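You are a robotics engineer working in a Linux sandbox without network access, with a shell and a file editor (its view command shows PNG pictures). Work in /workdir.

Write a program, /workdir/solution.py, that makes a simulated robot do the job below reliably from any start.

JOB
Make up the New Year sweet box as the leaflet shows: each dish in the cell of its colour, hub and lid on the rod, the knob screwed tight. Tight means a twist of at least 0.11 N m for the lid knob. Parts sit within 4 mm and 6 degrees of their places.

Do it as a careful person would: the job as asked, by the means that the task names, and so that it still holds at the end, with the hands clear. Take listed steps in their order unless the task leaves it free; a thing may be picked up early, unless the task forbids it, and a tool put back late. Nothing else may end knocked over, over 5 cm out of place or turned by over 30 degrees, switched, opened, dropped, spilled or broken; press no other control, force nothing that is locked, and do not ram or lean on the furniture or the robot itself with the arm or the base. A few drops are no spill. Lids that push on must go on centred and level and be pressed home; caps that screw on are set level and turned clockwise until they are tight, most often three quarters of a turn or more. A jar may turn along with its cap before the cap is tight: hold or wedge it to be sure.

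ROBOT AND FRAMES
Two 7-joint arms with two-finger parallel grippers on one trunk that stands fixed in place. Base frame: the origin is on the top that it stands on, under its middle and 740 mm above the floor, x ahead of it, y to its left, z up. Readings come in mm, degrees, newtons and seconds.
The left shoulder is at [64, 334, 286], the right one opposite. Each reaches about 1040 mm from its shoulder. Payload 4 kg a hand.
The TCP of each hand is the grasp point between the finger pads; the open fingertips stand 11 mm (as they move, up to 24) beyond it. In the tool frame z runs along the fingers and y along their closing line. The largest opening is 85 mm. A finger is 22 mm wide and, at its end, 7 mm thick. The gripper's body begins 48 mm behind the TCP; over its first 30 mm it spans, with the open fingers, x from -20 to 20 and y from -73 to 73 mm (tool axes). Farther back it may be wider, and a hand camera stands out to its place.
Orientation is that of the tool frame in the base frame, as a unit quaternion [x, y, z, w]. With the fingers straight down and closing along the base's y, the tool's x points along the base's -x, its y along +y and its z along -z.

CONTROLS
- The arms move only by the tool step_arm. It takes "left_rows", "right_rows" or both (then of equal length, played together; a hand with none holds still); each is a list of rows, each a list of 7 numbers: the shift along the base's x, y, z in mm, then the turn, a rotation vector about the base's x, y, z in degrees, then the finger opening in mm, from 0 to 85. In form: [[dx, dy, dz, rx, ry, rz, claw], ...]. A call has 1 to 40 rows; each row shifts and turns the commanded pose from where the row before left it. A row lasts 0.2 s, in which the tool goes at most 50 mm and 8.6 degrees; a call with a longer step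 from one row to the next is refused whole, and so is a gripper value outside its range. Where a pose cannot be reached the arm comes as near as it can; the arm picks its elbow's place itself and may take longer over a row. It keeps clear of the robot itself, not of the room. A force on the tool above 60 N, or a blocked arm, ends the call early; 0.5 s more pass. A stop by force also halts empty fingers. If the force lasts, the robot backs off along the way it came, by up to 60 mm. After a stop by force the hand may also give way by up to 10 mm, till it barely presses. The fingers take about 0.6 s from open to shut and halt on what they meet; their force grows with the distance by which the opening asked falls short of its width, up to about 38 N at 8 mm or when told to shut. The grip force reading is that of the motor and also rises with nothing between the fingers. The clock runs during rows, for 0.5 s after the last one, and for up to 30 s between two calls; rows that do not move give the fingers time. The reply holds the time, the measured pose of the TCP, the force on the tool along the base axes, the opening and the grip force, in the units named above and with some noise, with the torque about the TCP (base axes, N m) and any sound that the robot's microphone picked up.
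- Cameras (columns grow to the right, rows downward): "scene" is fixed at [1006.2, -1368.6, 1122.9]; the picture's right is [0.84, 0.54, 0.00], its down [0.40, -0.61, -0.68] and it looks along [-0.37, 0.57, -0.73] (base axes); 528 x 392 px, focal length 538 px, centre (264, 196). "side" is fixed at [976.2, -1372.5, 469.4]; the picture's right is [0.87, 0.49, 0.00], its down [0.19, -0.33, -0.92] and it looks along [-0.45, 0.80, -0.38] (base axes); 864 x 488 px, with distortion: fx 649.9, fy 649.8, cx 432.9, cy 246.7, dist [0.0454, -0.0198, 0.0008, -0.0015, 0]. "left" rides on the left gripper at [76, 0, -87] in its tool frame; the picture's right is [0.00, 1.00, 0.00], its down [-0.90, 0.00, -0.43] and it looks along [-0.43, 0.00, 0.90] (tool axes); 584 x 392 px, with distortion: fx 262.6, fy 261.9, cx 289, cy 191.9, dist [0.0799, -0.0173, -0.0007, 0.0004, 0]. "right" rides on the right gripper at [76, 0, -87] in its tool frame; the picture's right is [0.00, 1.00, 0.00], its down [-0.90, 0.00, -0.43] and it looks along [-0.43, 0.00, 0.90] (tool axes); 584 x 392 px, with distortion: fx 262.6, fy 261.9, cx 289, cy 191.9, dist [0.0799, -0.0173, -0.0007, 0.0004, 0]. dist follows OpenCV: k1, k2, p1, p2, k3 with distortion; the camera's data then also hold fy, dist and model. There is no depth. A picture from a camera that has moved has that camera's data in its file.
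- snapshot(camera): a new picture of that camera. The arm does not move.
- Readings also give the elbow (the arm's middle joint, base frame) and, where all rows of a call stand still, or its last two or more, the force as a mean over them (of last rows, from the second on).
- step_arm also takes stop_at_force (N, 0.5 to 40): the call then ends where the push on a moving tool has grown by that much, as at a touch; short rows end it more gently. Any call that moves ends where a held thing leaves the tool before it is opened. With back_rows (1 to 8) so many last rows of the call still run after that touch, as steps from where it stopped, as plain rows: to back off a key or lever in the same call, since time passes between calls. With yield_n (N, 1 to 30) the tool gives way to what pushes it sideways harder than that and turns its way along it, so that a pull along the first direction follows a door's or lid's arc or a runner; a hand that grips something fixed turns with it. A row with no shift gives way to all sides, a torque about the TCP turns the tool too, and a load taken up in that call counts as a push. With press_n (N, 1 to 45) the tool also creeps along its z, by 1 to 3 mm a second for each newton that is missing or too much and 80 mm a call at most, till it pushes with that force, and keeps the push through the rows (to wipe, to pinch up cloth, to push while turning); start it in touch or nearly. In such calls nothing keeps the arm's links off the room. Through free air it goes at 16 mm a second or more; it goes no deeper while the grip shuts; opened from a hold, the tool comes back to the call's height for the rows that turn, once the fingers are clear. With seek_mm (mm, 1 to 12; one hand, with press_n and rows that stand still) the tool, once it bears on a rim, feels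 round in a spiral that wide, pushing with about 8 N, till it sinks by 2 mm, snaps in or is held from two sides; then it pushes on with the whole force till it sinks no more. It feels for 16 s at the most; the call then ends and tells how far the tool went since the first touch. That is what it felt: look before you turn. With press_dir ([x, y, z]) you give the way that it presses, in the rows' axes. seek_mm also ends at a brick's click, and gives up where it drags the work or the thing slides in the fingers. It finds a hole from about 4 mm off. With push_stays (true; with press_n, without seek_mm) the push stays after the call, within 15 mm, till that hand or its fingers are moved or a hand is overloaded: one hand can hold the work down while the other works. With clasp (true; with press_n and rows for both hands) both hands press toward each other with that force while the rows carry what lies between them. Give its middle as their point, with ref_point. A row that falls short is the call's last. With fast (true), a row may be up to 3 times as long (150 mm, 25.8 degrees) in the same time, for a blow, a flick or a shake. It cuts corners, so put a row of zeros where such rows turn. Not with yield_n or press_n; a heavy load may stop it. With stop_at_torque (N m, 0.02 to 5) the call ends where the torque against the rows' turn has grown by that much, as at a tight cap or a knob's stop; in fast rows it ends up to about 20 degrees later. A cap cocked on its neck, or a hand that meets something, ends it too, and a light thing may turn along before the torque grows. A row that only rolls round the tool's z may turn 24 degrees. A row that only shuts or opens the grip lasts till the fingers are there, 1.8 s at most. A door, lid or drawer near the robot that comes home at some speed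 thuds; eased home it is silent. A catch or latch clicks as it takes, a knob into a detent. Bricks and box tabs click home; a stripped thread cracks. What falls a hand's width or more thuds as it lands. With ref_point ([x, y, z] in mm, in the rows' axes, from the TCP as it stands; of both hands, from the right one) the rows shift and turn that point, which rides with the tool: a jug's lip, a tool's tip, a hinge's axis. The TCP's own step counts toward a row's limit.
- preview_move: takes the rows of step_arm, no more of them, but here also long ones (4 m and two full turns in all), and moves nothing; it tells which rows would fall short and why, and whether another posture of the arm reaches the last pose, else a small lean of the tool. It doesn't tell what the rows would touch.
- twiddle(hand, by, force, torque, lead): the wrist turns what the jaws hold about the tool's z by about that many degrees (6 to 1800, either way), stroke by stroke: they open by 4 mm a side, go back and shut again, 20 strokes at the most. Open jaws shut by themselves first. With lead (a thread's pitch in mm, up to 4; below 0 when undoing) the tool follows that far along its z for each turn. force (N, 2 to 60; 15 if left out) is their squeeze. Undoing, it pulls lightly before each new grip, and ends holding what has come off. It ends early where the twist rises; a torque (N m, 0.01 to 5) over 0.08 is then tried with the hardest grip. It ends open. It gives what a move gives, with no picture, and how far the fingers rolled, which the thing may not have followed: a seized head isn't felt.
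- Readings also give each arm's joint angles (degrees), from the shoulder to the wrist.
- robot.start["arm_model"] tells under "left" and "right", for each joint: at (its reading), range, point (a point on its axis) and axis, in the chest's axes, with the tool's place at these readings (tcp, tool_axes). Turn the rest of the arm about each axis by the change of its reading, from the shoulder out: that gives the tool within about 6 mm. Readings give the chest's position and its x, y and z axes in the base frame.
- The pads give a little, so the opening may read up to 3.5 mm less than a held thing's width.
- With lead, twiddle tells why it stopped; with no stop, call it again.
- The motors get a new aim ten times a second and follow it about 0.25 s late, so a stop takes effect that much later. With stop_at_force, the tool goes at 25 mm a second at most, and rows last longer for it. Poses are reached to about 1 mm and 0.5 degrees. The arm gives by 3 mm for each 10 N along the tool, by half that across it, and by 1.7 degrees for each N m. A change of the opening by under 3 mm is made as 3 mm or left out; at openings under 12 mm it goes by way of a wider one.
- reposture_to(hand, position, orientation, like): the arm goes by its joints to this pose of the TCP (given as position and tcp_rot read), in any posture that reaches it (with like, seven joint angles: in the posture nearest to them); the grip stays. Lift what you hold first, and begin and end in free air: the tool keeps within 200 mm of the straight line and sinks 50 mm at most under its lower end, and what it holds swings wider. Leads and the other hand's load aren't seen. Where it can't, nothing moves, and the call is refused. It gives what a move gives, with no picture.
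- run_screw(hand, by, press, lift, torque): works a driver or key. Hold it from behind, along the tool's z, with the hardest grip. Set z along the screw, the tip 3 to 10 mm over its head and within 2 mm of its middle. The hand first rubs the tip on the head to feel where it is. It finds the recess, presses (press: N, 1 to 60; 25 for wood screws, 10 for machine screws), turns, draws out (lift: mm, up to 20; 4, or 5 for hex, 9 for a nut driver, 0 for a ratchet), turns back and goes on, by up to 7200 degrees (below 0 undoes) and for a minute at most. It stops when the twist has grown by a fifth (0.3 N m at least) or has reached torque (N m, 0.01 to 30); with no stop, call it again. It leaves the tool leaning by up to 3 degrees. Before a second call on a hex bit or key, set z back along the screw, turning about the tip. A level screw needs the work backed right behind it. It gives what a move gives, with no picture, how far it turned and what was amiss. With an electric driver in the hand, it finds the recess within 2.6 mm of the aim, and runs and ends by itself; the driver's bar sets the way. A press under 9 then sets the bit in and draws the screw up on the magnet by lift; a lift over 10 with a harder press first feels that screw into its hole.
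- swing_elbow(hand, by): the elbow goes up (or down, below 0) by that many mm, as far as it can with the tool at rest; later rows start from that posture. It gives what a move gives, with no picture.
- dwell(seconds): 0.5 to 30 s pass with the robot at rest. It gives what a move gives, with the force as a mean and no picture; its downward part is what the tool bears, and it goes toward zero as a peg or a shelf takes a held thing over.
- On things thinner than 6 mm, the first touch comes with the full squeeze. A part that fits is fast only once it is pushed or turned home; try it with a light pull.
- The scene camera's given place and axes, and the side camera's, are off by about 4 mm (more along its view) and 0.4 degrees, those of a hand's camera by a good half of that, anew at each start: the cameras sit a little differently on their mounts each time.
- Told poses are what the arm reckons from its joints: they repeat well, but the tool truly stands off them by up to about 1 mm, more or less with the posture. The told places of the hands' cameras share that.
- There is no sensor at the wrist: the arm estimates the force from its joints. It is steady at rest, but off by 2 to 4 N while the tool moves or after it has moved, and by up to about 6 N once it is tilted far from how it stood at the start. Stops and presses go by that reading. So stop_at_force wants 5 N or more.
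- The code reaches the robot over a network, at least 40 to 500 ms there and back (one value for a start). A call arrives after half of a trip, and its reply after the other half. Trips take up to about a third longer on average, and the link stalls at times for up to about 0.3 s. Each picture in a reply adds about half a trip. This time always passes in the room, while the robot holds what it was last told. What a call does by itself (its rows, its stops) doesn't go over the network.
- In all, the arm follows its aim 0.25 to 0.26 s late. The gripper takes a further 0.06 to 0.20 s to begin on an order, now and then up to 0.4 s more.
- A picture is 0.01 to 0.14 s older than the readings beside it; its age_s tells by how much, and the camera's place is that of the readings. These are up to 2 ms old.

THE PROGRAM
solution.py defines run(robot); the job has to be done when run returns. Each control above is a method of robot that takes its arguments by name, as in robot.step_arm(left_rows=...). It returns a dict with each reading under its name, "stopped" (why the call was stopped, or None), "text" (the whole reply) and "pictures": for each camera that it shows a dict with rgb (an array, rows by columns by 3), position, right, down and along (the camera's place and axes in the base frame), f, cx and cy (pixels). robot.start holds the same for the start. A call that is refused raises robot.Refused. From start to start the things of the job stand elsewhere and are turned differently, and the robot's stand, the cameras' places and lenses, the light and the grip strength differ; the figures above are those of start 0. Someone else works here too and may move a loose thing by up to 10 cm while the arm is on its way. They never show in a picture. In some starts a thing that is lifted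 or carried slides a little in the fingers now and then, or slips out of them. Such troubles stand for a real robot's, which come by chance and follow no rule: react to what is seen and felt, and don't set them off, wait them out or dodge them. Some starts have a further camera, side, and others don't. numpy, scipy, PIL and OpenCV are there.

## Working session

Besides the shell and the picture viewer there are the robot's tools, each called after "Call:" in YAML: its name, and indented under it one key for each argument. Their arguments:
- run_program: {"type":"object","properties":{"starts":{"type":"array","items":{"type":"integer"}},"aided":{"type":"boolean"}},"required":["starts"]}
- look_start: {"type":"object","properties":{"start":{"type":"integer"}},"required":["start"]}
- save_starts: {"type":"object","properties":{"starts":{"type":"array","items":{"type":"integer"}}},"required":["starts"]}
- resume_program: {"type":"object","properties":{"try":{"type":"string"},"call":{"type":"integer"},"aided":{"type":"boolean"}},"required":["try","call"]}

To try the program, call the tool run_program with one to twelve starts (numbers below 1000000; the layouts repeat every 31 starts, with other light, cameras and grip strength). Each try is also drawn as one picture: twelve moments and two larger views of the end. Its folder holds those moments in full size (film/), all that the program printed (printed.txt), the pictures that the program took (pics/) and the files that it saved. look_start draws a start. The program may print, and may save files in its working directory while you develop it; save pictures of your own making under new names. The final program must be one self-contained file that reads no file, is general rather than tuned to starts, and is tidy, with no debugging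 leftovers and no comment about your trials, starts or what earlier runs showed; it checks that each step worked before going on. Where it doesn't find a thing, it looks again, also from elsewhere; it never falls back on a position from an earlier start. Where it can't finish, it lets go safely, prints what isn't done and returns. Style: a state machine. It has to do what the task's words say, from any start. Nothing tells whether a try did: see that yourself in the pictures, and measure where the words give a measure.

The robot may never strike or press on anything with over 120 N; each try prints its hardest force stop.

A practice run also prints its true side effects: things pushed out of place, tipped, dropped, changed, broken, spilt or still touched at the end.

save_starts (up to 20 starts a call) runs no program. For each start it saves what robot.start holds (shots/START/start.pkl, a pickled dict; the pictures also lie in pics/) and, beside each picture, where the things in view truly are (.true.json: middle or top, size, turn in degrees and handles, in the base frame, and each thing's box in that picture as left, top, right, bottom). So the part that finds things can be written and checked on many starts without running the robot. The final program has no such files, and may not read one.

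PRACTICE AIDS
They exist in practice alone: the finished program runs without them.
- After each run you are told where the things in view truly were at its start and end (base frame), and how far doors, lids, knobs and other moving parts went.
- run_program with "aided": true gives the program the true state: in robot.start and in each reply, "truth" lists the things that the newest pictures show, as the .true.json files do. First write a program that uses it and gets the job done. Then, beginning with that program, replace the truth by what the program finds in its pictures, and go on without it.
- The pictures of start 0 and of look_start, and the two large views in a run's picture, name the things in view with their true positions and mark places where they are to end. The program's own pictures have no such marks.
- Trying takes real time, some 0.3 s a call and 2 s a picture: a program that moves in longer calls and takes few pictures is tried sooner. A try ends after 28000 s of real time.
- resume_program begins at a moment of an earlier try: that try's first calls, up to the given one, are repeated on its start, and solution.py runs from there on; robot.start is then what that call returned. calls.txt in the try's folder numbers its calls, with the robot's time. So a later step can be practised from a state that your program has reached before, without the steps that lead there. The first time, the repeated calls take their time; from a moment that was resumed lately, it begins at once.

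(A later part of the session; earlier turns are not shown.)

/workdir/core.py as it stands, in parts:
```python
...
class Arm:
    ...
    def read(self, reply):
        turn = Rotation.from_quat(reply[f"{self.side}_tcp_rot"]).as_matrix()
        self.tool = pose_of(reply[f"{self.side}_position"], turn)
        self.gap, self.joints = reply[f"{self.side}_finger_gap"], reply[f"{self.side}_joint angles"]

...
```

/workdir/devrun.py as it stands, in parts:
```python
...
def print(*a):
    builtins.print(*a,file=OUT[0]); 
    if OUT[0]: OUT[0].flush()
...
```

```bash
cd /workdir && cmp solution.py core.py && echo same && wc solution.py && python -c "import ast;ast.parse(open('solution.py').read());print('ok')" && grep -nE "open\(|pickle|truth|import |start[ _]?[0-9]|TODO|debug" solution.py | head -30; ls
```

```text
same
 1773 10695 89204 solution.py
ok
7:from copy import copy
8:from dataclasses import dataclass
9:from enum import Enum, auto
11:import cv2
12:import numpy as np
13:from scipy.linalg import block_diag
14:from scipy.ndimage import maximum_filter
15:from scipy.optimize import least_squares, linear_sum_assignment
16:from scipy.spatial.transform import Rotation
__pycache__
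build.sh
cam6.npy
cand_027.py
core.py
dev.py
devrun.py
drift.py
ds.py
e1.py
e2.py
e3.py
e4.py
e5.py
e6.py
e7.py
ed.py
fallback_015.py
g1.py
g2.py
g3.py
g4.py
geo.py
k1.py
k2.py
k3.py
k4.py
k5.py
k6.py
k7.py
k8.py
mont.py
ov.py
p1.py
p2.py
p3.py
p4.py
p5.py
p6.py
pics
pk.py
q1.py
q2.py
q3.py
q4.py
q5.py
replay.py
runs
s1.py
s2.py
shots
solution.py
src
src_before5
start0
t1.py
t2.py
t3.py
t4.py
t5.py
t6.py
tab.py
teval.py
tints.py
tplot.py
tr1.py
tr2.py
tr3.py
tr4.py
tr5.py
tr6.py
v
```

```bash
cd /workdir && wc -l src/*.py && cat src/6_job.py | head -420
```

```text
   97 src/1_geometry.py
  228 src/2_shapes.py
  306 src/3_vision.py
  223 src/4_arm.py
  256 src/5_planning.py
  663 src/6_job.py
 1773 total

# --------------------------------------------------------------------------------------------- job

THREAD, PITCH = 3.0, 1.0    # how far the knob runs down the rod, and how far in one turn
TWIST = 0.18                # N m, with a margin over the 0.11 that counts as tight
CELLS = [upright(CELL_RADIUS * heading(yaw) + TRAY_FLOOR * UP, yaw) for yaw in range(0, 360, 45)]
LOOSE, ROUGH = leeway((5, 5, 5), (7, 7, 6)), leeway((6, 6, 12), (10, 10, 10))
GOOD_MERIT, SURE_MERIT = 0.45, 0.53
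TINT_LIMIT = 0.3
MOST_SETBACKS = 12          # with any one part
MOST_STEPS = 360            # of the state machine


def tint(hue, saturation):
    return saturation * heading(hue)[:2]


def leaflet_parts():
    """The parts in the order in which the leaflet puts them in. The dishes' cells are read off the tray."""
    dishes = (("kumquat", 26, 0.75), ("green raisin", 130, 0.55), ("melon seed", 0, 0.0), ("red date", 2, 0.78),
              ("haw candy", 330, 0.35), ("dried plum", 270, 0.6), ("lotus seed", 50, 0.7), ("peanut", 220, 0.7))
    return [Part("hub", HUB, tint(44, 0.72), upright(TRAY_FLOOR * UP), ROD_TOP),
            *(Part(f"{name} dish", DISH, tint(hue, saturation), None, TRAY_RIM + 1) for name, hue, saturation in dishes),
            Part("lid", LID, tint(0, 0.65), upright(TRAY_RIM * UP), ROD_TOP - LID.stem.bottom),
            Part("knob", KNOB, tint(44, 0.72), upright((TRAY_RIM + LID.height + THREAD) * UP), ROD_TOP)]


def tipped(shape, pose, tilts):
    """Poses of a part round the same middle, tipped to all sides by each of the tilts."""
    middle = carry_points(pose, shape.middle)
    return [pose_of(middle, tilt * heading(way)) @ upright((0, 0, 0), bearing(pose[:3, 0])) @ pose_of(-shape.middle)
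            for tilt in tilts for way in range(0, 360, 30 if tilt % 180 else 360)]


@dataclass
class Sighting:
    shape: Shape
    match: Match
    tint: np.ndarray


class State(Enum):
    CHOOSE = auto()
    FIND_TRAY = auto()
    TAKE_OVER = auto()
    FIND_MAT = auto()
    STUDY_TRAY = auto()
    SEARCH = auto()
    LOCATE = auto()
    TRACE = auto()
    PICK = auto()
    STAGE = auto()
    PLACE = auto()
    CHECK = auto()
    REVIEW = auto()
    SCREW = auto()
    UNSCREW = auto()
    RECOVER = auto()
    GIVE_UP = auto()
    DONE = auto()


class Job:
    """The state machine. Each state is the method of its name, which returns the next state."""

    def __init__(self, robot):
        self.robot = robot
        self.arm, self.idle = Arm(robot, "right"), Arm(robot, "left")
        self.room = Room((self.arm, self.idle))
        self.parts = self.room.parts = leaflet_parts()
        self.dishes = [part for part in self.parts if part.shape is DISH]
        self.overviews = self.take_overviews()
        self.part, self.hold, self.pictures, self.trouble = None, None, [], None
        self.tray_known = self.reviewed = self.tight = False
        self.turns = 0.0

    def run(self):
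        state, steps = State.CHOOSE, 0
        while state is not State.DONE:
            state, steps = state if steps < MOST_STEPS else State.GIVE_UP, steps + 1
            try:
                state = getattr(self, state.name.lower())()
            except (Trouble, self.robot.Refused) as trouble:
                print(f"{state.name.lower()}{f', {self.part.name}' if self.part else ''}: {trouble}")
                state, self.trouble = State.RECOVER, trouble

    def choose(self):
        if self.room.tray is None:
            return State.FIND_TRAY
        if self.room.mat is None:
            return State.FIND_MAT
        if not (self.tray_known and self.arm.calibrated):
            return State.STUDY_TRAY
        self.part = next((part for part in self.parts if not part.placed), None)
        if self.part is None:
            return State.DONE if self.tight else State.SCREW
        if self.part.shape is LID and not self.reviewed:
            return State.REVIEW
        if self.part.pose is None:
            return State.SEARCH
        return State.TRACE if self.part.fell else State.LOCATE

    # Looking

    def view(self, target, away, slant=0, unlike=()):
        """A picture of the target from the best viewpoint that the arm can get to."""
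        self.arm.claw = OPEN
        self.arm.straighten()
        for tool in self.room.viewpoints(self.arm, target, away, slant, unlike)[:60:3]:
            route = self.arm.route(tool)
            if self.arm.can_follow(route):
                self.arm.follow(route)
                return self.arm.look()
        raise OutOfReach("there is no viewpoint in reach")

    def take_overviews(self):
        """Pictures of the whole table: from the fixed cameras, again with the arms drawn in, and from the raised hands."""
        fixed = [name for name in self.robot.start["pictures"] if name not in ("left", "right")]
        for _ in range(3):
            for name in fixed:
                yield Picture(self.robot.snapshot(camera=name)["pictures"][name])
            for arm in (self.arm, self.idle):
                arm.park()
            for name in fixed:
                yield Picture(self.robot.snapshot(camera=name)["pictures"][name])
            for arm in (self.arm, self.idle):
                for azimuth in (-35, 10, 55):
                    spot = arm.shoulder + 330 * heading(np.sign(arm.shoulder[1]) * azimuth) + 130 * UP
                    route = arm.route(arm.stance(spot, 0, 35))
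                    if arm.can_follow(route):
                        arm.follow(route)
                        yield arm.look()
                arm.park()

    def spot_tray(self, picture, near):
        """The match of the tray, with all that is in it, round a point, or None."""
        if any(dish.placed for dish in self.dishes):
            rims = PlanView(picture, near, 280, MAT_TOP + TRAY_RIM, 2.5).likenesses(LID, 0.2, 2)
            guesses = [upright((*rim[:2, 3], MAT_TOP), yaw) for rim, _ in rims for yaw in np.arange(0, 360, 7.5)]
        else:
            floors = PlanView(picture, near, 280, MAT_TOP + TRAY_FLOOR, 2.5).likenesses(TRAY, 0.25, 1)
            guesses = [floor for floor, _ in floors]
        match = fit([picture], self.room.box(), guesses, leeway((8, 8, 3), (0.3, 0.3, 4))) if guesses else None
        return match if match and match.merit > 0.45 else None

    def find_tray(self):
        for picture in self.overviews:
            wheels = PlanView(picture, (300, 0), 1000, MAT_TOP + 10, 4).colour_wheels(3)
            matches = [match for match in (self.spot_tray(picture, wheel) for wheel in wheels) if match]
            if matches:
                self.room.move_tray(max(matches, key=lambda match: match.merit).pose)
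                centre = self.room.tray[:3, 3]
                if self.idle.polar(centre)[0] < self.arm.polar(centre)[0] - 120:
                    self.arm, self.idle = self.idle, self.arm
                return State.TAKE_OVER
        return State.GIVE_UP

    def take_over(self):
        self.idle.park(self.room.tray[:3, 3])
        self.arm.unwind()
        return State.CHOOSE

    def find_mat(self):
        centre, pictures = self.room.tray[:3, 3], []
        while len(pictures) < 4:
            pictures.append(self.view(centre, 470, unlike=pictures[-1:]))
            if len(pictures) < 2:
                continue
            first, *more = [PlanView(picture, centre, 620, MAT_TOP, 5) for picture in pictures]
            for guess, _ in first.likenesses(MAT, 0.4, 1, more):
                mat = fit(pictures, MAT, [guess], leeway((8, 8, 1), (0.1, 0.1, 1)))
                if mat.merit > 0.35 and (abs(carry_points(inverse(mat.pose), centre)[:2]) < MAT_HALF).all():
                    self.room.mat = mat.pose
                    return State.CHOOSE
        self.room.tray = None
        raise Trouble("the tray's mat is not in the pictures")

    def study_tray(self):
        """Measures the tray from all sides, which also calibrates the hand's camera, and reads its colours."""
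        arm, room = self.arm, self.room
        pictures, poses = [], []
        for away, slant in ((340, 0), (270, 0), (270, 0), (270, 25)):
            picture = self.view(room.tray[:3, 3], away, slant, unlike=pictures[-2:])
            if not poses:
                match = self.spot_tray(picture, room.tray[:3, 3])
                if match is None:
                    room.tray = None
                    raise Trouble("the tray is not where it was seen")
                room.move_tray(match.pose)
            pictures.append(picture)
            poses.append(fit([picture], room.box(), [room.tray], leeway((5, 5, 5), (1, 1, 2)), tries=50).pose)
        mount, tray, spread = calibrate(pictures, poses)
        if spread > 0.8:
            raise Trouble("the views of the tray disagree")
        arm.mount, arm.calibrated = mount, True
        for picture in pictures:
            picture.set_mount(mount)
        room.move_tray(tray)
        self.read_cells(pictures)
        self.tray_known = True
        return State.CHOOSE

    def read_cells(self, pictures):
        """Gives each dish the cell of its colour. Where dishes are in already, it finds the tray's turn instead."""
        def colours(pose, paint):
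            points = carry_points(pose, paint[:, :3])
            return np.vstack([picture.colours(points, [(TRAY, self.room.tray)]) for picture in pictures])

        def tints(samples):
            white = max((np.median(sample, axis=0) for sample in samples), key=min)
            return white / white.mean(), np.array([tint_of(sample, white) for sample in samples])

        wanted = np.array([dish.tint for dish in self.dishes])
        if not any(dish.placed for dish in self.dishes):
            self.arm.white, seen = tints([colours(self.room.tray @ cell, CELL_PAINT) for cell in CELLS])
            _, cells = linear_sum_assignment(((wanted[:, None] - seen) ** 2).sum(2))
            if np.linalg.norm(wanted - seen[cells], axis=1).max() > 1.5 * TINT_LIMIT:
                raise Trouble("the cells do not show the leaflet's colours")
            for dish, cell in zip(self.dishes, cells):
                dish.seat, dish.tint = CELLS[cell], seen[cell]
            return
        readings = []
        for yaw in range(0, 360, 45):
            tray = self.room.tray @ upright((0, 0, 0), yaw)
            white, seen = tints([colours(tray @ dish.seat, DISH.paint if dish.placed else CELL_PAINT) for dish in self.dishes])
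            readings.append((np.linalg.norm(seen - wanted), white, tray))
        _, self.arm.white, tray = min(readings, key=lambda reading: reading[0])
        self.room.move_tray(tray)

    def follow_tray(self, picture):
        """Measures the tray, with all that is in it, anew from where the hand is now."""
        room = self.room
        level = upright((*room.tray[:2, 3], MAT_TOP), bearing(room.tray[:3, 0]))
        cover = [(part.shape, part.pose) for part in self.parts
                 if not part.placed and part.pose is not None and room.on_tray(part.shape, part.pose)]
        match = fit([picture], room.box(), [level], leeway((1.5, 1.5, 0.5), (0.1, 0.1, 1)), cover, tries=6)
        if match.merit < 0.55:
            moved = fit([picture], room.box(), [level], leeway((8, 8, 0.5), (0.1, 0.1, 6)), cover, tries=30)
            match = moved if moved.merit > match.merit + 0.05 else match
        if match.merit > 0.38:
            room.move_tray(match.pose)
        elif match.count > 60:
            self.tray_known = False
            raise Trouble("the tray is not where it was")

    def tint_at(self, pictures, shape, pose, others=()):
        """The tint that the pictures show where the shape has its colour, or None if that is out of view."""
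        colours = np.vstack([picture.colours(shape.coloured(pose), [(shape, pose), *others]) for picture in pictures])
        return tint_of(colours, self.arm.white) if len(colours) > 10 else None

    def sightings(self, picture, part, centre, half):
        """All that the picture shows of the part's shape round a point, the tray aside."""
        shape, room = part.shape, self.room
        view = PlanView(picture, centre, half, MAT_TOP / 2 + shape.plan[0, 2], 2.5)
        guesses = [guess for guess, _ in view.likenesses(shape, 0.45, 12 if shape is DISH else 4)
                   if room.overhang(guess[:3, 3]) < 230 and apart(guess, room.tray) > TRAY.radius]
        found = []
        for guess in guesses + ([] if part.pose is None else [part.pose]):
            match = fit([picture], shape, [guess, *tipped(shape, guess, (50,) if shape is KNOB else ())], LOOSE, tries=8)
            seen = self.tint_at([picture], shape, match.pose)
            if match.merit > (SURE_MERIT if part.fell else GOOD_MERIT) and seen is not None:
                found.append(Sighting(shape, match, seen))
        return found

    def identify(self, sightings):
        """Shares the sightings out among the loose parts by shape and colour."""
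        loose = [part for part in self.parts if not part.placed]
        kept = []
        for sighting in sorted(sightings, key=lambda sighting: (sighting.shape is KNOB, -sighting.match.merit)):
            misses = [unlikeness(part.tint, sighting.tint) for part in loose if part.shape is sighting.shape]
            if min(misses) < TINT_LIMIT and all(apart(sighting.match.pose, other.match.pose) > 38 for other in kept):
                kept.append(sighting)
        costs = np.full((len(loose), len(kept) + len(loose)), 1.0)
        for row, part in enumerate(loose):
            for column, sighting in enumerate(kept):
                miss = unlikeness(part.tint, sighting.tint) if part.shape is sighting.shape else 1.0
                costs[row, column] = 0.8 * (miss / TINT_LIMIT) ** 2 + 0.5 * max(0.0, 0.8 - sighting.match.merit)
        return {loose[row]: kept[column] for row, column in zip(*linear_sum_assignment(costs)) if column < len(kept)}

    def search(self):
        """Looks over the mat and round it till every loose part is seen, and from other sides for the one that is due."""
        room, due, sightings = self.room, self.part, []
        missing = [part for part in self.parts if not part.placed and part.pose is None]
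        kinds = {part.shape: part for part in reversed(missing)}.values()
        rounds = ([(x, y) for x in (-300, 0, 300) for y in (-110, 110)],
                  [(x, y) for x in (-440, -150, 150, 440) for y in (-190, 0, 190)])
        for spots in rounds:
            targets, looks = [carry_points(room.mat, (x, y, 0)) for x, y in spots], []
            while targets and any(part.pose is None for part in missing):
                targets.sort(key=lambda target: -np.linalg.norm(target - self.arm.tool[:3, 3]))
                target = targets.pop()
                try:
                    picture = self.view(target, 400, unlike=[looks[-1][0]] if looks and spots is rounds[1] else ())
                except OutOfReach:
                    continue
                looks.append((picture, target))
                for part in kinds:
                    sightings += self.sightings(picture, part, target, 330)
                named = self.identify(sightings)
                for part in missing:
                    part.pose = named[part].match.pose if part in named else None
            if due.pose is None:
                matches = [match for picture, target in looks if (match := self.find_anyhow([picture], target, 170))]
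                due.leads = [match.pose for match in sorted(matches, key=lambda match: match.evidence)[-3:]]
                if due.leads:
                    due.pose, due.fell = due.leads.pop(), True
            if due.pose is not None:
                return State.CHOOSE
        due.pose, due.fell = room.tray, True
        raise OutOfReach("it is nowhere to be seen")

    def locate(self):
        """Takes a close look at the part that is due; someone may have moved it."""
        part = self.part
        for _ in range(3):
            centre = carry_points(part.pose, part.shape.deck * UP)
            self.pictures = [self.view(centre, 190 + part.shape.radius)]
            sighting = self.identify(self.sightings(self.pictures[0], part, centre, 130 + part.shape.radius)).get(part)
            if sighting is None:
                break
            moved, part.pose = apart(part.pose, sighting.match.pose), sighting.match.pose
            if moved < 40:
                if part.shape is KNOB:
                    self.study_knob()
                return State.PICK
        part.pose = None
        raise Trouble("it is not where it was last seen")

    def trace(self):
        """Looks from several sides for a part that has fallen or sits badly; it may lie askew, also on other things."""
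        part, shape, room = self.part, self.part.shape, self.room
        centre, seat = carry_points(part.pose, shape.middle), room.tray @ part.seat
        pictures = self.pictures = [self.view(centre, 220 + shape.radius)]
        pictures.append(self.view(centre, 190 + shape.radius, 20, unlike=pictures))
        if shape is KNOB and self.sits_well(pictures, part):
            return self.count_in()
        best = self.find_anyhow(pictures, centre, 100, [part.pose, seat])
        if best is None or best.merit < 0.7:
            pose = best.pose if best else part.pose
            pictures.append(self.view(carry_points(pose, shape.middle), 190 + shape.radius, 30, unlike=pictures))
            best = self.find_anyhow(pictures, centre, 100, [pose, seat])
        if best is None:
            part.pose = part.leads.pop() if part.leads else None
            raise Trouble("it is not where it fell")
        part.pose, part.leads = best.pose, ()
        if distance(part.pose, seat) < 8 and self.sits_well(pictures, part):
            return self.count_in()
        if shape is KNOB:
            self.study_knob()
        return State.PICK

    def find_anyhow(self, pictures, centre, half, hints=()):
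        """The best match round a point for the part that is due, however it lies, or None."""
        part, shape, room = self.part, self.part.shape, self.room
        boxed = [(member, room.tray @ seat) for member, seat in room.box().members]
        masked = [picture.without(boxed) for picture in pictures]

        def has_its_colour(pose):
            seen = self.tint_at(pictures, shape, pose)
            return seen is not None and self.likeliest(shape, seen) is part

        guesses = [pose for picture in pictures
                   for pose in poses_anyhow(picture, shape, part.tint, self.arm.white, np.r_[centre[:2], 40], half, 250)]
        rough = [refine(masked, shape, guess, guess, ROUGH, spreads=(6, 5, 4, 3, 2, 1.5, 1, 0.8))
                 for guess in guesses if has_its_colour(guess)]
        guesses = [*hints, *(match.pose for match in sorted(rough, key=lambda match: -match.evidence)[:36])]
        matches = [fit(masked, shape, [guess], LOOSE, near(boxed, guess), tries=16) for guess in guesses]
        matches = [match for match in matches
                   if match.merit > SURE_MERIT and match.evidence > 12 * len(pictures) and has_its_colour(match.pose)]
        return max(matches, key=lambda match: match.evidence, default=None)

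    def likeliest(self, shape, seen):
        """The part of this shape whose colour comes nearest to a seen tint, or None if none comes near."""
        part = min((part for part in self.parts if part.shape is shape), key=lambda part: unlikeness(part.tint, seen))
        return part if unlikeness(part.tint, seen) < 1.5 * TINT_LIMIT else None

    def study_knob(self):
        """The knob's outline is round however it lies, so its axis is taken from all its edges in several slanting views."""
        knob = self.part
        centre = carry_points(knob.pose, KNOB.middle)
        for _ in range(2):
            self.pictures.append(self.view(centre, 180, 35, unlike=self.pictures[-2:]))
        others = self.room.bodies_near(knob.pose, but=knob)
        for shift in (4.5, 2):
            families = [[knob.pose], *(tipped(KNOB, knob.pose, (tilt,)) for tilt in (0, 25, 50, 85, 115, 150, 180))]
            matches = [fit(self.pictures, KNOB, guesses, leeway(shift, (10, 10, 1)), others, tries=20) for guesses in families]
            knob.pose = max(matches, key=lambda match: (match.merit - 0.42) * match.count).pose

    # Handling

    def pick(self):
        arm, part = self.arm, self.part
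        arm.straighten()
        for grasp, width in self.room.grasps(arm, part)[:30]:
            route = arm.route(hover_over(grasp))
            if arm.can_follow(route + arm.arc(route[-1], grasp, 25)):
                break
        else:
            raise OutOfReach("there is no grasp in reach")
        arm.follow(route)
        picture = arm.look()
        if fit([picture], part.shape, [part.pose], leeway((1.5, 1.5, 1.5), (2, 2, 2))).merit < 0.35:
            raise Trouble("it has moved")
        pose = self.resting_pose([*self.pictures, picture])
        grasp, part.pose = pose @ inverse(part.pose) @ grasp, pose
        self.take_hold(grasp, width)
        arm.shut_on(width)
        self.hold = inverse(arm.tool) @ part.pose
        self.hold[1, 3] -= carry_points(self.hold, part.shape.stem.top * UP)[1]
        return State.STAGE if tilt_of(pose) > (6 if part.shape is KNOB else 55) else State.PLACE

    def resting_pose(self, pictures):
        """The pose of the part that is due; it is taken to stand level unless the pictures clearly show otherwise."""
        part = self.part
        others = self.room.bodies_near(part.pose, but=part)
        free = fit(pictures, part.shape, [part.pose], leeway((2, 2, 2), (4, 4, 3)), others)
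        middle = part.shape.deck * UP
        righted = with_axis(free.pose, UP)
        righted = shifted(righted, carry_points(free.pose, middle) - carry_points(righted, middle))
        level = fit(pictures, part.shape, [righted], leeway((2, 2, 2), (0.1, 0.1, 3)), others)
```

Call:
run_program:
  starts: [156,188,220,252,285,319,351,383,415,447]

```text
start 156: the program ran to its end; ended at 644 s after 298 calls; force stops 0; side effects: none; picture: runs/028_start156/film.png
truly, at the start (base frame, mm): red date dish middle [446.0, -497.0, 32.0], turned 43.0 degrees; melon seed dish middle [211.0, -422.0, 32.0], turned 83.0 degrees; green raisin dish middle [505.0, -261.0, 24.0], turned -122.0 degrees; kumquat dish middle [358.0, -653.0, 30.0], turned -149.0 degrees; peanut dish middle [308.0, -358.0, 32.0], turned 39.0 degrees; lotus seed dish middle [504.0, -405.0, 32.0], turned -143.0 degrees; dried plum dish middle [312.0, -550.0, 32.0], turned 124.0 degrees; haw candy dish middle [413.0, -192.0, 28.0], turned -118.0 degrees; centre hub middle [452.0, -722.0, 33.0], turned -162.0 degrees; sweet box lid middle [776.0, -776.0, 28.0], turned -45.0 degrees; lid knob middle [596.0, -810.0, 19.0], turned 58.0 degrees; sweet box leaflet middle [671.0, -157.0, 145.0], turned -40.0 degrees; end board middle [341.0, 58.0, 30.0], turned -45.0 degrees; labelled board middle [315.0, 33.0, 30.0], turned -45.0 degrees; end board middle [366.0, 83.0, 30.0], turned -45.0 degrees; back board middle [392.0, 109.0, 30.0], turned -45.0 degrees
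truly, at the end (base frame, mm): red date dish middle [531.0, -652.0, 38.0], turned -135.0 degrees; melon seed dish middle [577.0, -671.0, 38.0], turned -90.0 degrees; green raisin dish middle [624.0, -652.0, 38.0], turned -45.0 degrees; kumquat dish middle [643.0, -605.0, 38.0], turned 0.0 degrees; peanut dish middle [625.0, -558.0, 38.0], turned 45.0 degrees; lotus seed dish middle [577.0, -539.0, 38.0], turned 90.0 degrees; dried plum dish middle [531.0, -558.0, 38.0], turned 135.0 degrees; haw candy dish middle [512.0, -605.0, 38.0], turned -180.0 degrees; centre hub middle [577.0, -606.0, 39.0], turned -156.0 degrees; sweet box lid middle [578.0, -605.0, 62.0], turned -26.0 degrees; lid knob middle [577.0, -605.0, 93.0], turned 39.0 degrees; round sweet box middle [577.0, -605.0, 50.0], turned -45.0 degrees; sweet box board middle [552.0, -602.0, 4.0], turned -45.0 degrees; end board middle [341.0, 58.0, 30.0], turned -45.0 degrees; labelled board middle [315.0, 33.0, 30.0], turned -45.0 degrees; end board middle [366.0, 83.0, 30.0], turned -45.0 degrees
hub is in place
kumquat dish is in place
green raisin dish is in place
melon seed dish is in place
red date dish is in place
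haw candy dish is in place
dried plum dish is in place
lotus seed dish is in place
check, peanut dish: it does not seem to sit in its place
peanut dish is in place
lid is in place
knob is in place
the box is made up and its knob is tight

start 188: the program ran to its end; ended at 817 s after 346 calls; force stops 0; side effects: none; picture: runs/028_start188/film.png
truly, at the start (base frame, mm): red date dish middle [446.0, -497.0, 32.0], turned 43.0 degrees; melon seed dish middle [172.0, -379.0, 28.0], turned -4.0 degrees; green raisin dish middle [499.0, -290.0, 29.0], turned 133.0 degrees; kumquat dish middle [322.0, -630.0, 29.0], turned 88.0 degrees; peanut dish middle [308.0, -358.0, 32.0], turned 39.0 degrees; lotus seed dish middle [520.0, -391.0, 32.0], turned 44.0 degrees; dried plum dish middle [306.0, -498.0, 32.0], turned 38.0 degrees; haw candy dish middle [351.0, -254.0, 32.0], turned 141.0 degrees; centre hub middle [378.0, -427.0, 33.0], turned -45.0 degrees; sweet box lid middle [776.0, -776.0, 28.0], turned -45.0 degrees; lid knob middle [491.0, -744.0, 19.0], turned -158.0 degrees; labelled board middle [315.0, 33.0, 30.0], turned -45.0 degrees; end board middle [341.0, 58.0, 30.0], turned -45.0 degrees; end board middle [366.0, 83.0, 30.0], turned -45.0 degrees; board rack middle [354.0, 71.0, 10.0], turned -45.0 degrees; back board middle [392.0, 109.0, 30.0], turned -45.0 degrees
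truly, at the end (base frame, mm): red date dish middle [531.0, -652.0, 38.0], turned -135.0 degrees; melon seed dish middle [578.0, -671.0, 38.0], turned -90.0 degrees; green raisin dish middle [624.0, -652.0, 38.0], turned -45.0 degrees; kumquat dish middle [643.0, -605.0, 38.0], turned 0.0 degrees; peanut dish middle [624.0, -558.0, 38.0], turned 45.0 degrees; lotus seed dish middle [577.0, -539.0, 38.0], turned 90.0 degrees; dried plum dish middle [531.0, -559.0, 38.0], turned 135.0 degrees; haw candy dish middle [512.0, -605.0, 38.0], turned -180.0 degrees; centre hub middle [577.0, -605.0, 39.0], turned -64.0 degrees; sweet box lid middle [578.0, -605.0, 62.0], turned -12.0 degrees; lid knob middle [577.0, -605.0, 93.0], turned -143.0 degrees; round sweet box middle [577.0, -605.0, 50.0], turned -45.0 degrees; sweet box board middle [552.0, -602.0, 4.0], turned -45.0 degrees; labelled board middle [315.0, 33.0, 30.0], turned -45.0 degrees; end board middle [341.0, 58.0, 30.0], turned -45.0 degrees; end board middle [366.0, 83.0, 30.0], turned -45.0 degrees
hub is in place
kumquat dish is in place
place, green raisin dish: it slipped out of the fingers
green raisin dish is in place
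melon seed dish is in place
red date dish is in place
haw candy dish is in place
place, dried plum dish: it slipped out of the fingers
dried plum dish is in place
lotus seed dish is in place
place, peanut dish: it slipped out of the fingers
peanut dish is in place
lid is in place
knob is in place
the box is made up and its knob is tight

start 220: the program ran to its end; ended at 655 s after 307 calls; force stops 0; side effects: none; picture: runs/028_start220/film.png
truly, at the start (base frame, mm): red date dish middle [446.0, -497.0, 32.0], turned 43.0 degrees; melon seed dish middle [171.0, -431.0, 32.0], turned 169.0 degrees; green raisin dish middle [462.0, -341.0, 32.0], turned 135.0 degrees; kumquat dish middle [393.0, -685.0, 31.0], turned -66.0 degrees; peanut dish middle [308.0, -358.0, 32.0], turned 39.0 degrees; lotus seed dish middle [650.0, -373.0, 24.0], turned -13.0 degrees; dried plum dish middle [306.0, -498.0, 32.0], turned 38.0 degrees; haw candy dish middle [378.0, -288.0, 32.0], turned 42.0 degrees; centre hub middle [378.0, -427.0, 33.0], turned -45.0 degrees; sweet box lid middle [776.0, -776.0, 28.0], turned -45.0 degrees; lid knob middle [511.0, -820.0, 11.0], turned 63.0 degrees; sweet box leaflet middle [703.0, -112.0, 145.0], turned -42.0 degrees; back board middle [392.0, 109.0, 30.0], turned -45.0 degrees; end board middle [366.0, 83.0, 30.0], turned -45.0 degrees; end board middle [341.0, 58.0, 30.0], turned -45.0 degrees; labelled board middle [315.0, 33.0, 30.0], turned -45.0 degrees
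truly, at the end (base frame, mm): red date dish middle [531.0, -652.0, 38.0], turned -135.0 degrees; melon seed dish middle [578.0, -672.0, 38.0], turned -90.0 degrees; green raisin dish middle [624.0, -652.0, 38.0], turned -45.0 degrees; kumquat dish middle [644.0, -606.0, 38.0], turned 0.0 degrees; peanut dish middle [624.0, -559.0, 38.0], turned 45.0 degrees; lotus seed dish middle [577.0, -540.0, 38.0], turned 90.0 degrees; dried plum dish middle [531.0, -560.0, 38.0], turned 135.0 degrees; haw candy dish middle [511.0, -606.0, 38.0], turned -180.0 degrees; centre hub middle [578.0, -606.0, 39.0], turned -64.0 degrees; sweet box lid middle [577.0, -606.0, 62.0], turned -12.0 degrees; lid knob middle [577.0, -605.0, 93.0], turned 80.0 degrees; round sweet box middle [577.0, -605.0, 50.0], turned -45.0 degrees; sweet box board middle [552.0, -602.0, 4.0], turned -45.0 degrees; end board middle [366.0, 83.0, 30.0], turned -45.0 degrees; end board middle [341.0, 58.0, 30.0], turned -45.0 degrees; back board middle [392.0, 109.0, 30.0], turned -45.0 degrees
hub is in place
kumquat dish is in place
green raisin dish is in place
melon seed dish is in place
pick, red date dish: it has moved
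red date dish is in place
haw candy dish is in place
dried plum dish is in place
lotus seed dish is in place
peanut dish is in place
lid is in place
knob is in place
the box is made up and its knob is tight

start 252: the program ran to its end; ended at 616 s after 297 calls; force stops 0; side effects: none; picture: runs/028_start252/film.png
truly, at the start (base frame, mm): red date dish middle [446.0, -497.0, 32.0], turned 43.0 degrees; melon seed dish middle [207.0, -441.0, 32.0], turned -175.0 degrees; green raisin dish middle [448.0, -357.0, 32.0], turned 48.0 degrees; kumquat dish middle [554.0, -809.0, 32.0], turned 138.0 degrees; peanut dish middle [308.0, -358.0, 32.0], turned 39.0 degrees; lotus seed dish middle [517.0, -426.0, 32.0], turned 35.0 degrees; dried plum dish middle [306.0, -498.0, 32.0], turned 38.0 degrees; haw candy dish middle [392.0, -209.0, 32.0], turned 128.0 degrees; centre hub middle [378.0, -427.0, 33.0], turned -45.0 degrees; sweet box lid middle [838.0, -705.0, 28.0], turned -138.0 degrees; lid knob middle [492.0, -725.0, 19.0], turned 99.0 degrees; round sweet box middle [577.0, -605.0, 50.0], turned -45.0 degrees; sweet box board middle [552.0, -602.0, 4.0], turned -45.0 degrees; labelled board middle [315.0, 33.0, 30.0], turned -45.0 degrees; end board middle [341.0, 58.0, 30.0], turned -45.0 degrees; end board middle [366.0, 83.0, 30.0], turned -45.0 degrees
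truly, at the end (base frame, mm): red date dish middle [530.0, -652.0, 38.0], turned -135.0 degrees; melon seed dish middle [577.0, -671.0, 38.0], turned -90.0 degrees; green raisin dish middle [624.0, -652.0, 38.0], turned -45.0 degrees; kumquat dish middle [643.0, -606.0, 38.0], turned 0.0 degrees; peanut dish middle [624.0, -559.0, 38.0], turned 44.0 degrees; lotus seed dish middle [577.0, -539.0, 38.0], turned 90.0 degrees; dried plum dish middle [531.0, -559.0, 38.0], turned 135.0 degrees; haw candy dish middle [511.0, -605.0, 38.0], turned 180.0 degrees; centre hub middle [577.0, -605.0, 39.0], turned -66.0 degrees; sweet box lid middle [578.0, -605.0, 62.0], turned -161.0 degrees; lid knob middle [577.0, -605.0, 93.0], turned 117.0 degrees; round sweet box middle [577.0, -605.0, 50.0], turned -45.0 degrees; sweet box board middle [552.0, -602.0, 4.0], turned -45.0 degrees; labelled board middle [315.0, 33.0, 30.0], turned -45.0 degrees; end board middle [341.0, 58.0, 30.0], turned -45.0 degrees; end board middle [366.0, 83.0, 30.0], turned -45.0 degrees
hub is in place
kumquat dish is in place
green raisin dish is in place
melon seed dish is in place
red date dish is in place
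haw candy dish is in place
dried plum dish is in place
lotus seed dish is in place
peanut dish is in place
lid is in place
knob is in place
the box is made up and its knob is tight

start 285: the program ran to its end; ended at 805 s after 363 calls; force stops 0; side effects: none; picture: runs/028_start285/film.png
truly, at the start (base frame, mm): red date dish middle [412.0, -718.0, 29.0], turned -29.0 degrees; melon seed dish middle [172.0, -380.0, 27.0], turned -109.0 degrees; green raisin dish middle [511.0, -295.0, 28.0], turned 142.0 degrees; kumquat dish middle [373.0, -541.0, 32.0], turned 139.0 degrees; peanut dish middle [308.0, -358.0, 32.0], turned 39.0 degrees; lotus seed dish middle [595.0, -357.0, 24.0], turned -118.0 degrees; dried plum dish middle [254.0, -494.0, 32.0], turned -121.0 degrees; haw candy dish middle [378.0, -288.0, 32.0], turned 42.0 degrees; centre hub middle [378.0, -427.0, 33.0], turned -45.0 degrees; sweet box lid middle [841.0, -729.0, 28.0], turned -158.0 degrees; lid knob middle [586.0, -796.0, 19.0], turned -66.0 degrees; sweet box leaflet middle [668.0, -151.0, 145.0], turned -65.0 degrees; back board middle [392.0, 109.0, 30.0], turned -45.0 degrees; end board middle [366.0, 83.0, 30.0], turned -45.0 degrees; end board middle [341.0, 58.0, 30.0], turned -45.0 degrees; labelled board middle [315.0, 33.0, 30.0], turned -45.0 degrees
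truly, at the end (base frame, mm): red date dish middle [531.0, -653.0, 38.0], turned -135.0 degrees; melon seed dish middle [578.0, -672.0, 38.0], turned -90.0 degrees; green raisin dish middle [624.0, -652.0, 38.0], turned -45.0 degrees; kumquat dish middle [643.0, -605.0, 38.0], turned 0.0 degrees; peanut dish middle [624.0, -559.0, 38.0], turned 45.0 degrees; lotus seed dish middle [577.0, -540.0, 38.0], turned 90.0 degrees; dried plum dish middle [531.0, -560.0, 38.0], turned 135.0 degrees; haw candy dish middle [512.0, -606.0, 38.0], turned -180.0 degrees; centre hub middle [577.0, -605.0, 39.0], turned -44.0 degrees; sweet box lid middle [578.0, -605.0, 62.0], turned 163.0 degrees; lid knob middle [577.0, -606.0, 93.0], turned -55.0 degrees; round sweet box middle [577.0, -606.0, 50.0], turned -45.0 degrees; sweet box board middle [552.0, -602.0, 4.0], turned -45.0 degrees; end board middle [366.0, 83.0, 30.0], turned -45.0 degrees; back board middle [392.0, 109.0, 30.0], turned -45.0 degrees; end board middle [341.0, 58.0, 30.0], turned -45.0 degrees
place, hub: it slipped out of the fingers
hub is in place
place, kumquat dish: it slipped out of the fingers
kumquat dish is in place
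green raisin dish is in place
melon seed dish is in place
red date dish is in place
haw candy dish is in place
dried plum dish is in place
lotus seed dish is in place
check, peanut dish: it does not seem to sit in its place
peanut dish is in place
lid is in place
knob is in place
the box is made up and its knob is tight

start 319: the program ran to its end; ended at 879 s after 356 calls; force stops 0; side effects: none; picture: runs/028_start319/film.png
truly, at the start (base frame, mm): red date dish middle [446.0, -497.0, 32.0], turned 43.0 degrees; melon seed dish middle [185.0, -385.0, 29.0], turned -17.0 degrees; green raisin dish middle [448.0, -357.0, 32.0], turned 48.0 degrees; kumquat dish middle [376.0, -568.0, 32.0], turned 53.0 degrees; peanut dish middle [284.0, -336.0, 32.0], turned -138.0 degrees; lotus seed dish middle [568.0, -377.0, 31.0], turned 29.0 degrees; dried plum dish middle [306.0, -498.0, 32.0], turned 38.0 degrees; haw candy dish middle [417.0, -216.0, 30.0], turned 134.0 degrees; centre hub middle [364.0, -404.0, 33.0], turned -89.0 degrees; sweet box lid middle [807.0, -732.0, 28.0], turned 36.0 degrees; lid knob middle [414.0, -651.0, 19.0], turned -37.0 degrees; round sweet box middle [577.0, -605.0, 50.0], turned -45.0 degrees; sweet box board middle [552.0, -602.0, 4.0], turned -45.0 degrees; end board middle [366.0, 83.0, 30.0], turned -45.0 degrees; end board middle [341.0, 58.0, 30.0], turned -45.0 degrees; back board middle [392.0, 109.0, 30.0], turned -45.0 degrees
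truly, at the end (base frame, mm): red date dish middle [531.0, -652.0, 38.0], turned -135.0 degrees; melon seed dish middle [578.0, -673.0, 38.0], turned -89.0 degrees; green raisin dish middle [624.0, -653.0, 38.0], turned -45.0 degrees; kumquat dish middle [643.0, -605.0, 38.0], turned 0.0 degrees; peanut dish middle [624.0, -559.0, 38.0], turned 45.0 degrees; lotus seed dish middle [578.0, -538.0, 38.0], turned 90.0 degrees; dried plum dish middle [531.0, -559.0, 38.0], turned 135.0 degrees; haw candy dish middle [512.0, -605.0, 38.0], turned 180.0 degrees; centre hub middle [577.0, -605.0, 39.0], turned -114.0 degrees; sweet box lid middle [577.0, -606.0, 62.0], turned 76.0 degrees; lid knob middle [577.0, -605.0, 93.0], turned -34.0 degrees; round sweet box middle [577.0, -605.0, 50.0], turned -45.0 degrees; sweet box board middle [552.0, -602.0, 4.0], turned -45.0 degrees; end board middle [341.0, 58.0, 30.0], turned -45.0 degrees; end board middle [366.0, 83.0, 30.0], turned -45.0 degrees; labelled board middle [315.0, 33.0, 30.0], turned -45.0 degrees
hub is in place
kumquat dish is in place
place, green raisin dish: it slipped out of the fingers
green raisin dish is in place
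melon seed dish is in place
red date dish is in place
haw candy dish is in place
dried plum dish is in place
lotus seed dish is in place
peanut dish is in place
green raisin dish needs another look
green raisin dish is in place
lid is in place
knob is in place
the box is made up and its knob is tight

start 351: the program ran to its end; ended at 964 s after 407 calls; force stops 0; side effects: none; picture: runs/028_start351/film.png
truly, at the start (base frame, mm): red date dish middle [286.0, -233.0, 32.0], turned 178.0 degrees; melon seed dish middle [439.0, -497.0, 29.0], turned -80.0 degrees; green raisin dish middle [186.0, -331.0, 32.0], turned -177.0 degrees; kumquat dish middle [386.0, -233.0, 32.0], turned -172.0 degrees; peanut dish middle [286.0, -429.0, 32.0], turned 174.0 degrees; lotus seed dish middle [99.0, -213.0, 29.0], turned -21.0 degrees; dried plum dish middle [386.0, -331.0, 32.0], turned 173.0 degrees; haw candy dish middle [145.0, -453.0, 32.0], turned 127.0 degrees; centre hub middle [468.0, -104.0, 30.0], turned -120.0 degrees; sweet box lid middle [250.0, 198.0, 28.0], turned 90.0 degrees; lid knob middle [408.0, 10.0, 19.0], turned 6.0 degrees; round sweet box middle [270.0, -64.0, 50.0], turned 90.0 degrees; sweet box board middle [285.0, -84.0, 4.0], turned 90.0 degrees
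truly, at the end (base frame, mm): red date dish middle [336.0, -64.0, 38.0], turned 0.0 degrees; melon seed dish middle [317.0, -18.0, 38.0], turned 45.0 degrees; green raisin dish middle [271.0, 2.0, 38.0], turned 90.0 degrees; kumquat dish middle [224.0, -18.0, 38.0], turned 135.0 degrees; peanut dish middle [205.0, -64.0, 38.0], turned -180.0 degrees; lotus seed dish middle [224.0, -111.0, 38.0], turned -135.0 degrees; dried plum dish middle [271.0, -130.0, 38.0], turned -90.0 degrees; haw candy dish middle [317.0, -111.0, 38.0], turned -45.0 degrees; centre hub middle [270.0, -64.0, 39.0], turned -101.0 degrees; sweet box lid middle [270.0, -65.0, 62.0], turned 78.0 degrees; lid knob middle [270.0, -64.0, 93.0], turned -15.0 degrees; round sweet box middle [270.0, -64.0, 50.0], turned 90.0 degrees; sweet box board middle [285.0, -84.0, 4.0], turned 90.0 degrees; spice box middle [355.0, 467.0, 35.0], turned 87.0 degrees; tea box middle [365.0, 570.0, 38.0], turned 96.0 degrees; sesame paste jar middle [235.0, 470.0, 33.0], turned 94.0 degrees
hub is in place
kumquat dish is in place
green raisin dish is in place
melon seed dish is in place
red date dish is in place
place, haw candy dish: it slipped out of the fingers
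place, haw candy dish: it slipped out of the fingers
haw candy dish is in place
dried plum dish is in place
lotus seed dish is in place
peanut dish is in place
lid is in place
knob is in place
the box is made up and its knob is tight

start 383: the program ran to its end; ended at 698 s after 304 calls; force stops 0; side effects: none; picture: runs/028_start383/film.png
truly, at the start (base frame, mm): red date dish middle [446.0, -497.0, 32.0], turned 43.0 degrees; melon seed dish middle [173.0, -481.0, 28.0], turned 94.0 degrees; green raisin dish middle [448.0, -357.0, 32.0], turned 48.0 degrees; kumquat dish middle [442.0, -742.0, 29.0], turned 130.0 degrees; peanut dish middle [271.0, -377.0, 32.0], turned 149.0 degrees; lotus seed dish middle [579.0, -371.0, 29.0], turned -27.0 degrees; dried plum dish middle [306.0, -498.0, 32.0], turned 38.0 degrees; haw candy dish middle [378.0, -288.0, 32.0], turned 42.0 degrees; centre hub middle [378.0, -427.0, 33.0], turned -45.0 degrees; sweet box lid middle [809.0, -735.0, 28.0], turned -140.0 degrees; lid knob middle [573.0, -810.0, 19.0], turned -133.0 degrees; sweet box leaflet middle [701.0, -133.0, 145.0], turned -43.0 degrees; end board middle [366.0, 83.0, 30.0], turned -45.0 degrees; end board middle [341.0, 58.0, 30.0], turned -45.0 degrees; back board middle [392.0, 109.0, 30.0], turned -45.0 degrees; labelled board middle [315.0, 33.0, 30.0], turned -45.0 degrees
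truly, at the end (base frame, mm): red date dish middle [530.0, -650.0, 38.0], turned -135.0 degrees; melon seed dish middle [577.0, -669.0, 38.0], turned -90.0 degrees; green raisin dish middle [623.0, -650.0, 38.0], turned -45.0 degrees; kumquat dish middle [644.0, -605.0, 38.0], turned 0.0 degrees; peanut dish middle [624.0, -558.0, 38.0], turned 45.0 degrees; lotus seed dish middle [577.0, -538.0, 38.0], turned 90.0 degrees; dried plum dish middle [531.0, -557.0, 38.0], turned 135.0 degrees; haw candy dish middle [511.0, -604.0, 38.0], turned 180.0 degrees; centre hub middle [577.0, -604.0, 39.0], turned -62.0 degrees; sweet box lid middle [577.0, -603.0, 62.0], turned -162.0 degrees; lid knob middle [577.0, -604.0, 93.0], turned -136.0 degrees; round sweet box middle [577.0, -604.0, 50.0], turned -45.0 degrees; sweet box board middle [552.0, -602.0, 4.0], turned -45.0 degrees; end board middle [341.0, 58.0, 30.0], turned -45.0 degrees; end board middle [366.0, 83.0, 30.0], turned -45.0 degrees; labelled board middle [315.0, 33.0, 30.0], turned -45.0 degrees
hub is in place
kumquat dish is in place
green raisin dish is in place
melon seed dish is in place
red date dish is in place
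haw candy dish is in place
dried plum dish is in place
lotus seed dish is in place
peanut dish is in place
lid is in place
knob is in place
the box is made up and its knob is tight

start 415: the program ran to its end; ended at 621 s after 306 calls; force stops 0; side effects: none; picture: runs/028_start415/film.png
truly, at the start (base frame, mm): red date dish middle [446.0, -497.0, 32.0], turned 43.0 degrees; melon seed dish middle [215.0, -440.0, 32.0], turned -72.0 degrees; green raisin dish middle [500.0, -280.0, 28.0], turned -101.0 degrees; kumquat dish middle [376.0, -568.0, 32.0], turned 53.0 degrees; peanut dish middle [308.0, -358.0, 32.0], turned 39.0 degrees; lotus seed dish middle [615.0, -343.0, 24.0], turned -106.0 degrees; dried plum dish middle [306.0, -498.0, 32.0], turned 38.0 degrees; haw candy dish middle [400.0, -213.0, 32.0], turned -160.0 degrees; centre hub middle [378.0, -427.0, 33.0], turned -45.0 degrees; sweet box lid middle [822.0, -684.0, 28.0], turned 44.0 degrees; lid knob middle [470.0, -779.0, 11.0], turned -151.0 degrees; sweet box leaflet middle [688.0, -128.0, 145.0], turned -50.0 degrees; round sweet box middle [577.0, -605.0, 50.0], turned -45.0 degrees; sweet box board middle [552.0, -602.0, 4.0], turned -45.0 degrees; back board middle [392.0, 109.0, 30.0], turned -45.0 degrees; end board middle [366.0, 83.0, 30.0], turned -45.0 degrees
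truly, at the end (base frame, mm): red date dish middle [530.0, -652.0, 38.0], turned -135.0 degrees; melon seed dish middle [577.0, -671.0, 38.0], turned -90.0 degrees; green raisin dish middle [624.0, -652.0, 38.0], turned -46.0 degrees; kumquat dish middle [643.0, -606.0, 38.0], turned 0.0 degrees; peanut dish middle [623.0, -560.0, 38.0], turned 45.0 degrees; lotus seed dish middle [577.0, -540.0, 38.0], turned 90.0 degrees; dried plum dish middle [531.0, -559.0, 38.0], turned 135.0 degrees; haw candy dish middle [511.0, -606.0, 38.0], turned 180.0 degrees; centre hub middle [578.0, -606.0, 39.0], turned -67.0 degrees; sweet box lid middle [577.0, -605.0, 62.0], turned -1.0 degrees; lid knob middle [577.0, -606.0, 93.0], turned -138.0 degrees; round sweet box middle [577.0, -606.0, 50.0], turned -45.0 degrees; sweet box board middle [552.0, -602.0, 4.0], turned -45.0 degrees; end board middle [366.0, 83.0, 30.0], turned -45.0 degrees; back board middle [392.0, 109.0, 30.0], turned -45.0 degrees; end board middle [341.0, 58.0, 30.0], turned -45.0 degrees
hub is in place
pick, kumquat dish: the fingers shut to 0 mm, not 15
kumquat dish is in place
green raisin dish is in place
melon seed dish is in place
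red date dish is in place
haw candy dish is in place
dried plum dish is in place
lotus seed dish is in place
peanut dish is in place
lid is in place
knob is in place
the box is made up and its knob is tight

start 447: the program ran to its end; ended at 692 s after 344 calls; force stops 0; side effects: none; picture: runs/028_start447/film.png
truly, at the start (base frame, mm): red date dish middle [420.0, -722.0, 29.0], turned -44.0 degrees; melon seed dish middle [164.0, -405.0, 29.0], turned -116.0 degrees; green raisin dish middle [505.0, -293.0, 28.0], turned 176.0 degrees; kumquat dish middle [376.0, -568.0, 32.0], turned 53.0 degrees; peanut dish middle [287.0, -355.0, 32.0], turned -171.0 degrees; lotus seed dish middle [567.0, -385.0, 32.0], turned -133.0 degrees; dried plum dish middle [306.0, -498.0, 32.0], turned 38.0 degrees; haw candy dish middle [406.0, -217.0, 31.0], turned -20.0 degrees; centre hub middle [429.0, -486.0, 33.0], turned 165.0 degrees; sweet box lid middle [791.0, -762.0, 28.0], turned 33.0 degrees; lid knob middle [500.0, -798.0, 12.0], turned 158.0 degrees; sweet box leaflet middle [705.0, -130.0, 145.0], turned -49.0 degrees; sweet box board middle [552.0, -602.0, 4.0], turned -45.0 degrees; round sweet box middle [577.0, -605.0, 50.0], turned -45.0 degrees; end board middle [366.0, 83.0, 30.0], turned -45.0 degrees; back board middle [392.0, 109.0, 30.0], turned -45.0 degrees
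truly, at the end (base frame, mm): red date dish middle [531.0, -652.0, 38.0], turned -135.0 degrees; melon seed dish middle [577.0, -671.0, 38.0], turned -90.0 degrees; green raisin dish middle [624.0, -651.0, 38.0], turned -45.0 degrees; kumquat dish middle [643.0, -604.0, 38.0], turned 0.0 degrees; peanut dish middle [625.0, -558.0, 38.0], turned 45.0 degrees; lotus seed dish middle [577.0, -539.0, 38.0], turned 90.0 degrees; dried plum dish middle [531.0, -558.0, 38.0], turned 135.0 degrees; haw candy dish middle [512.0, -605.0, 38.0], turned -180.0 degrees; centre hub middle [577.0, -605.0, 39.0], turned 165.0 degrees; sweet box lid middle [578.0, -604.0, 62.0], turned -3.0 degrees; lid knob middle [577.0, -605.0, 93.0], turned 172.0 degrees; round sweet box middle [577.0, -605.0, 50.0], turned -45.0 degrees; sweet box board middle [552.0, -602.0, 4.0], turned -45.0 degrees; end board middle [341.0, 58.0, 30.0], turned -45.0 degrees; end board middle [366.0, 83.0, 30.0], turned -45.0 degrees; labelled board middle [315.0, 33.0, 30.0], turned -45.0 degrees
hub is in place
kumquat dish is in place
green raisin dish is in place
melon seed dish is in place
red date dish is in place
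haw candy dish is in place
dried plum dish is in place
lotus seed dish is in place
peanut dish is in place
lid is in place
knob is in place
the box is made up and its knob is tight
```

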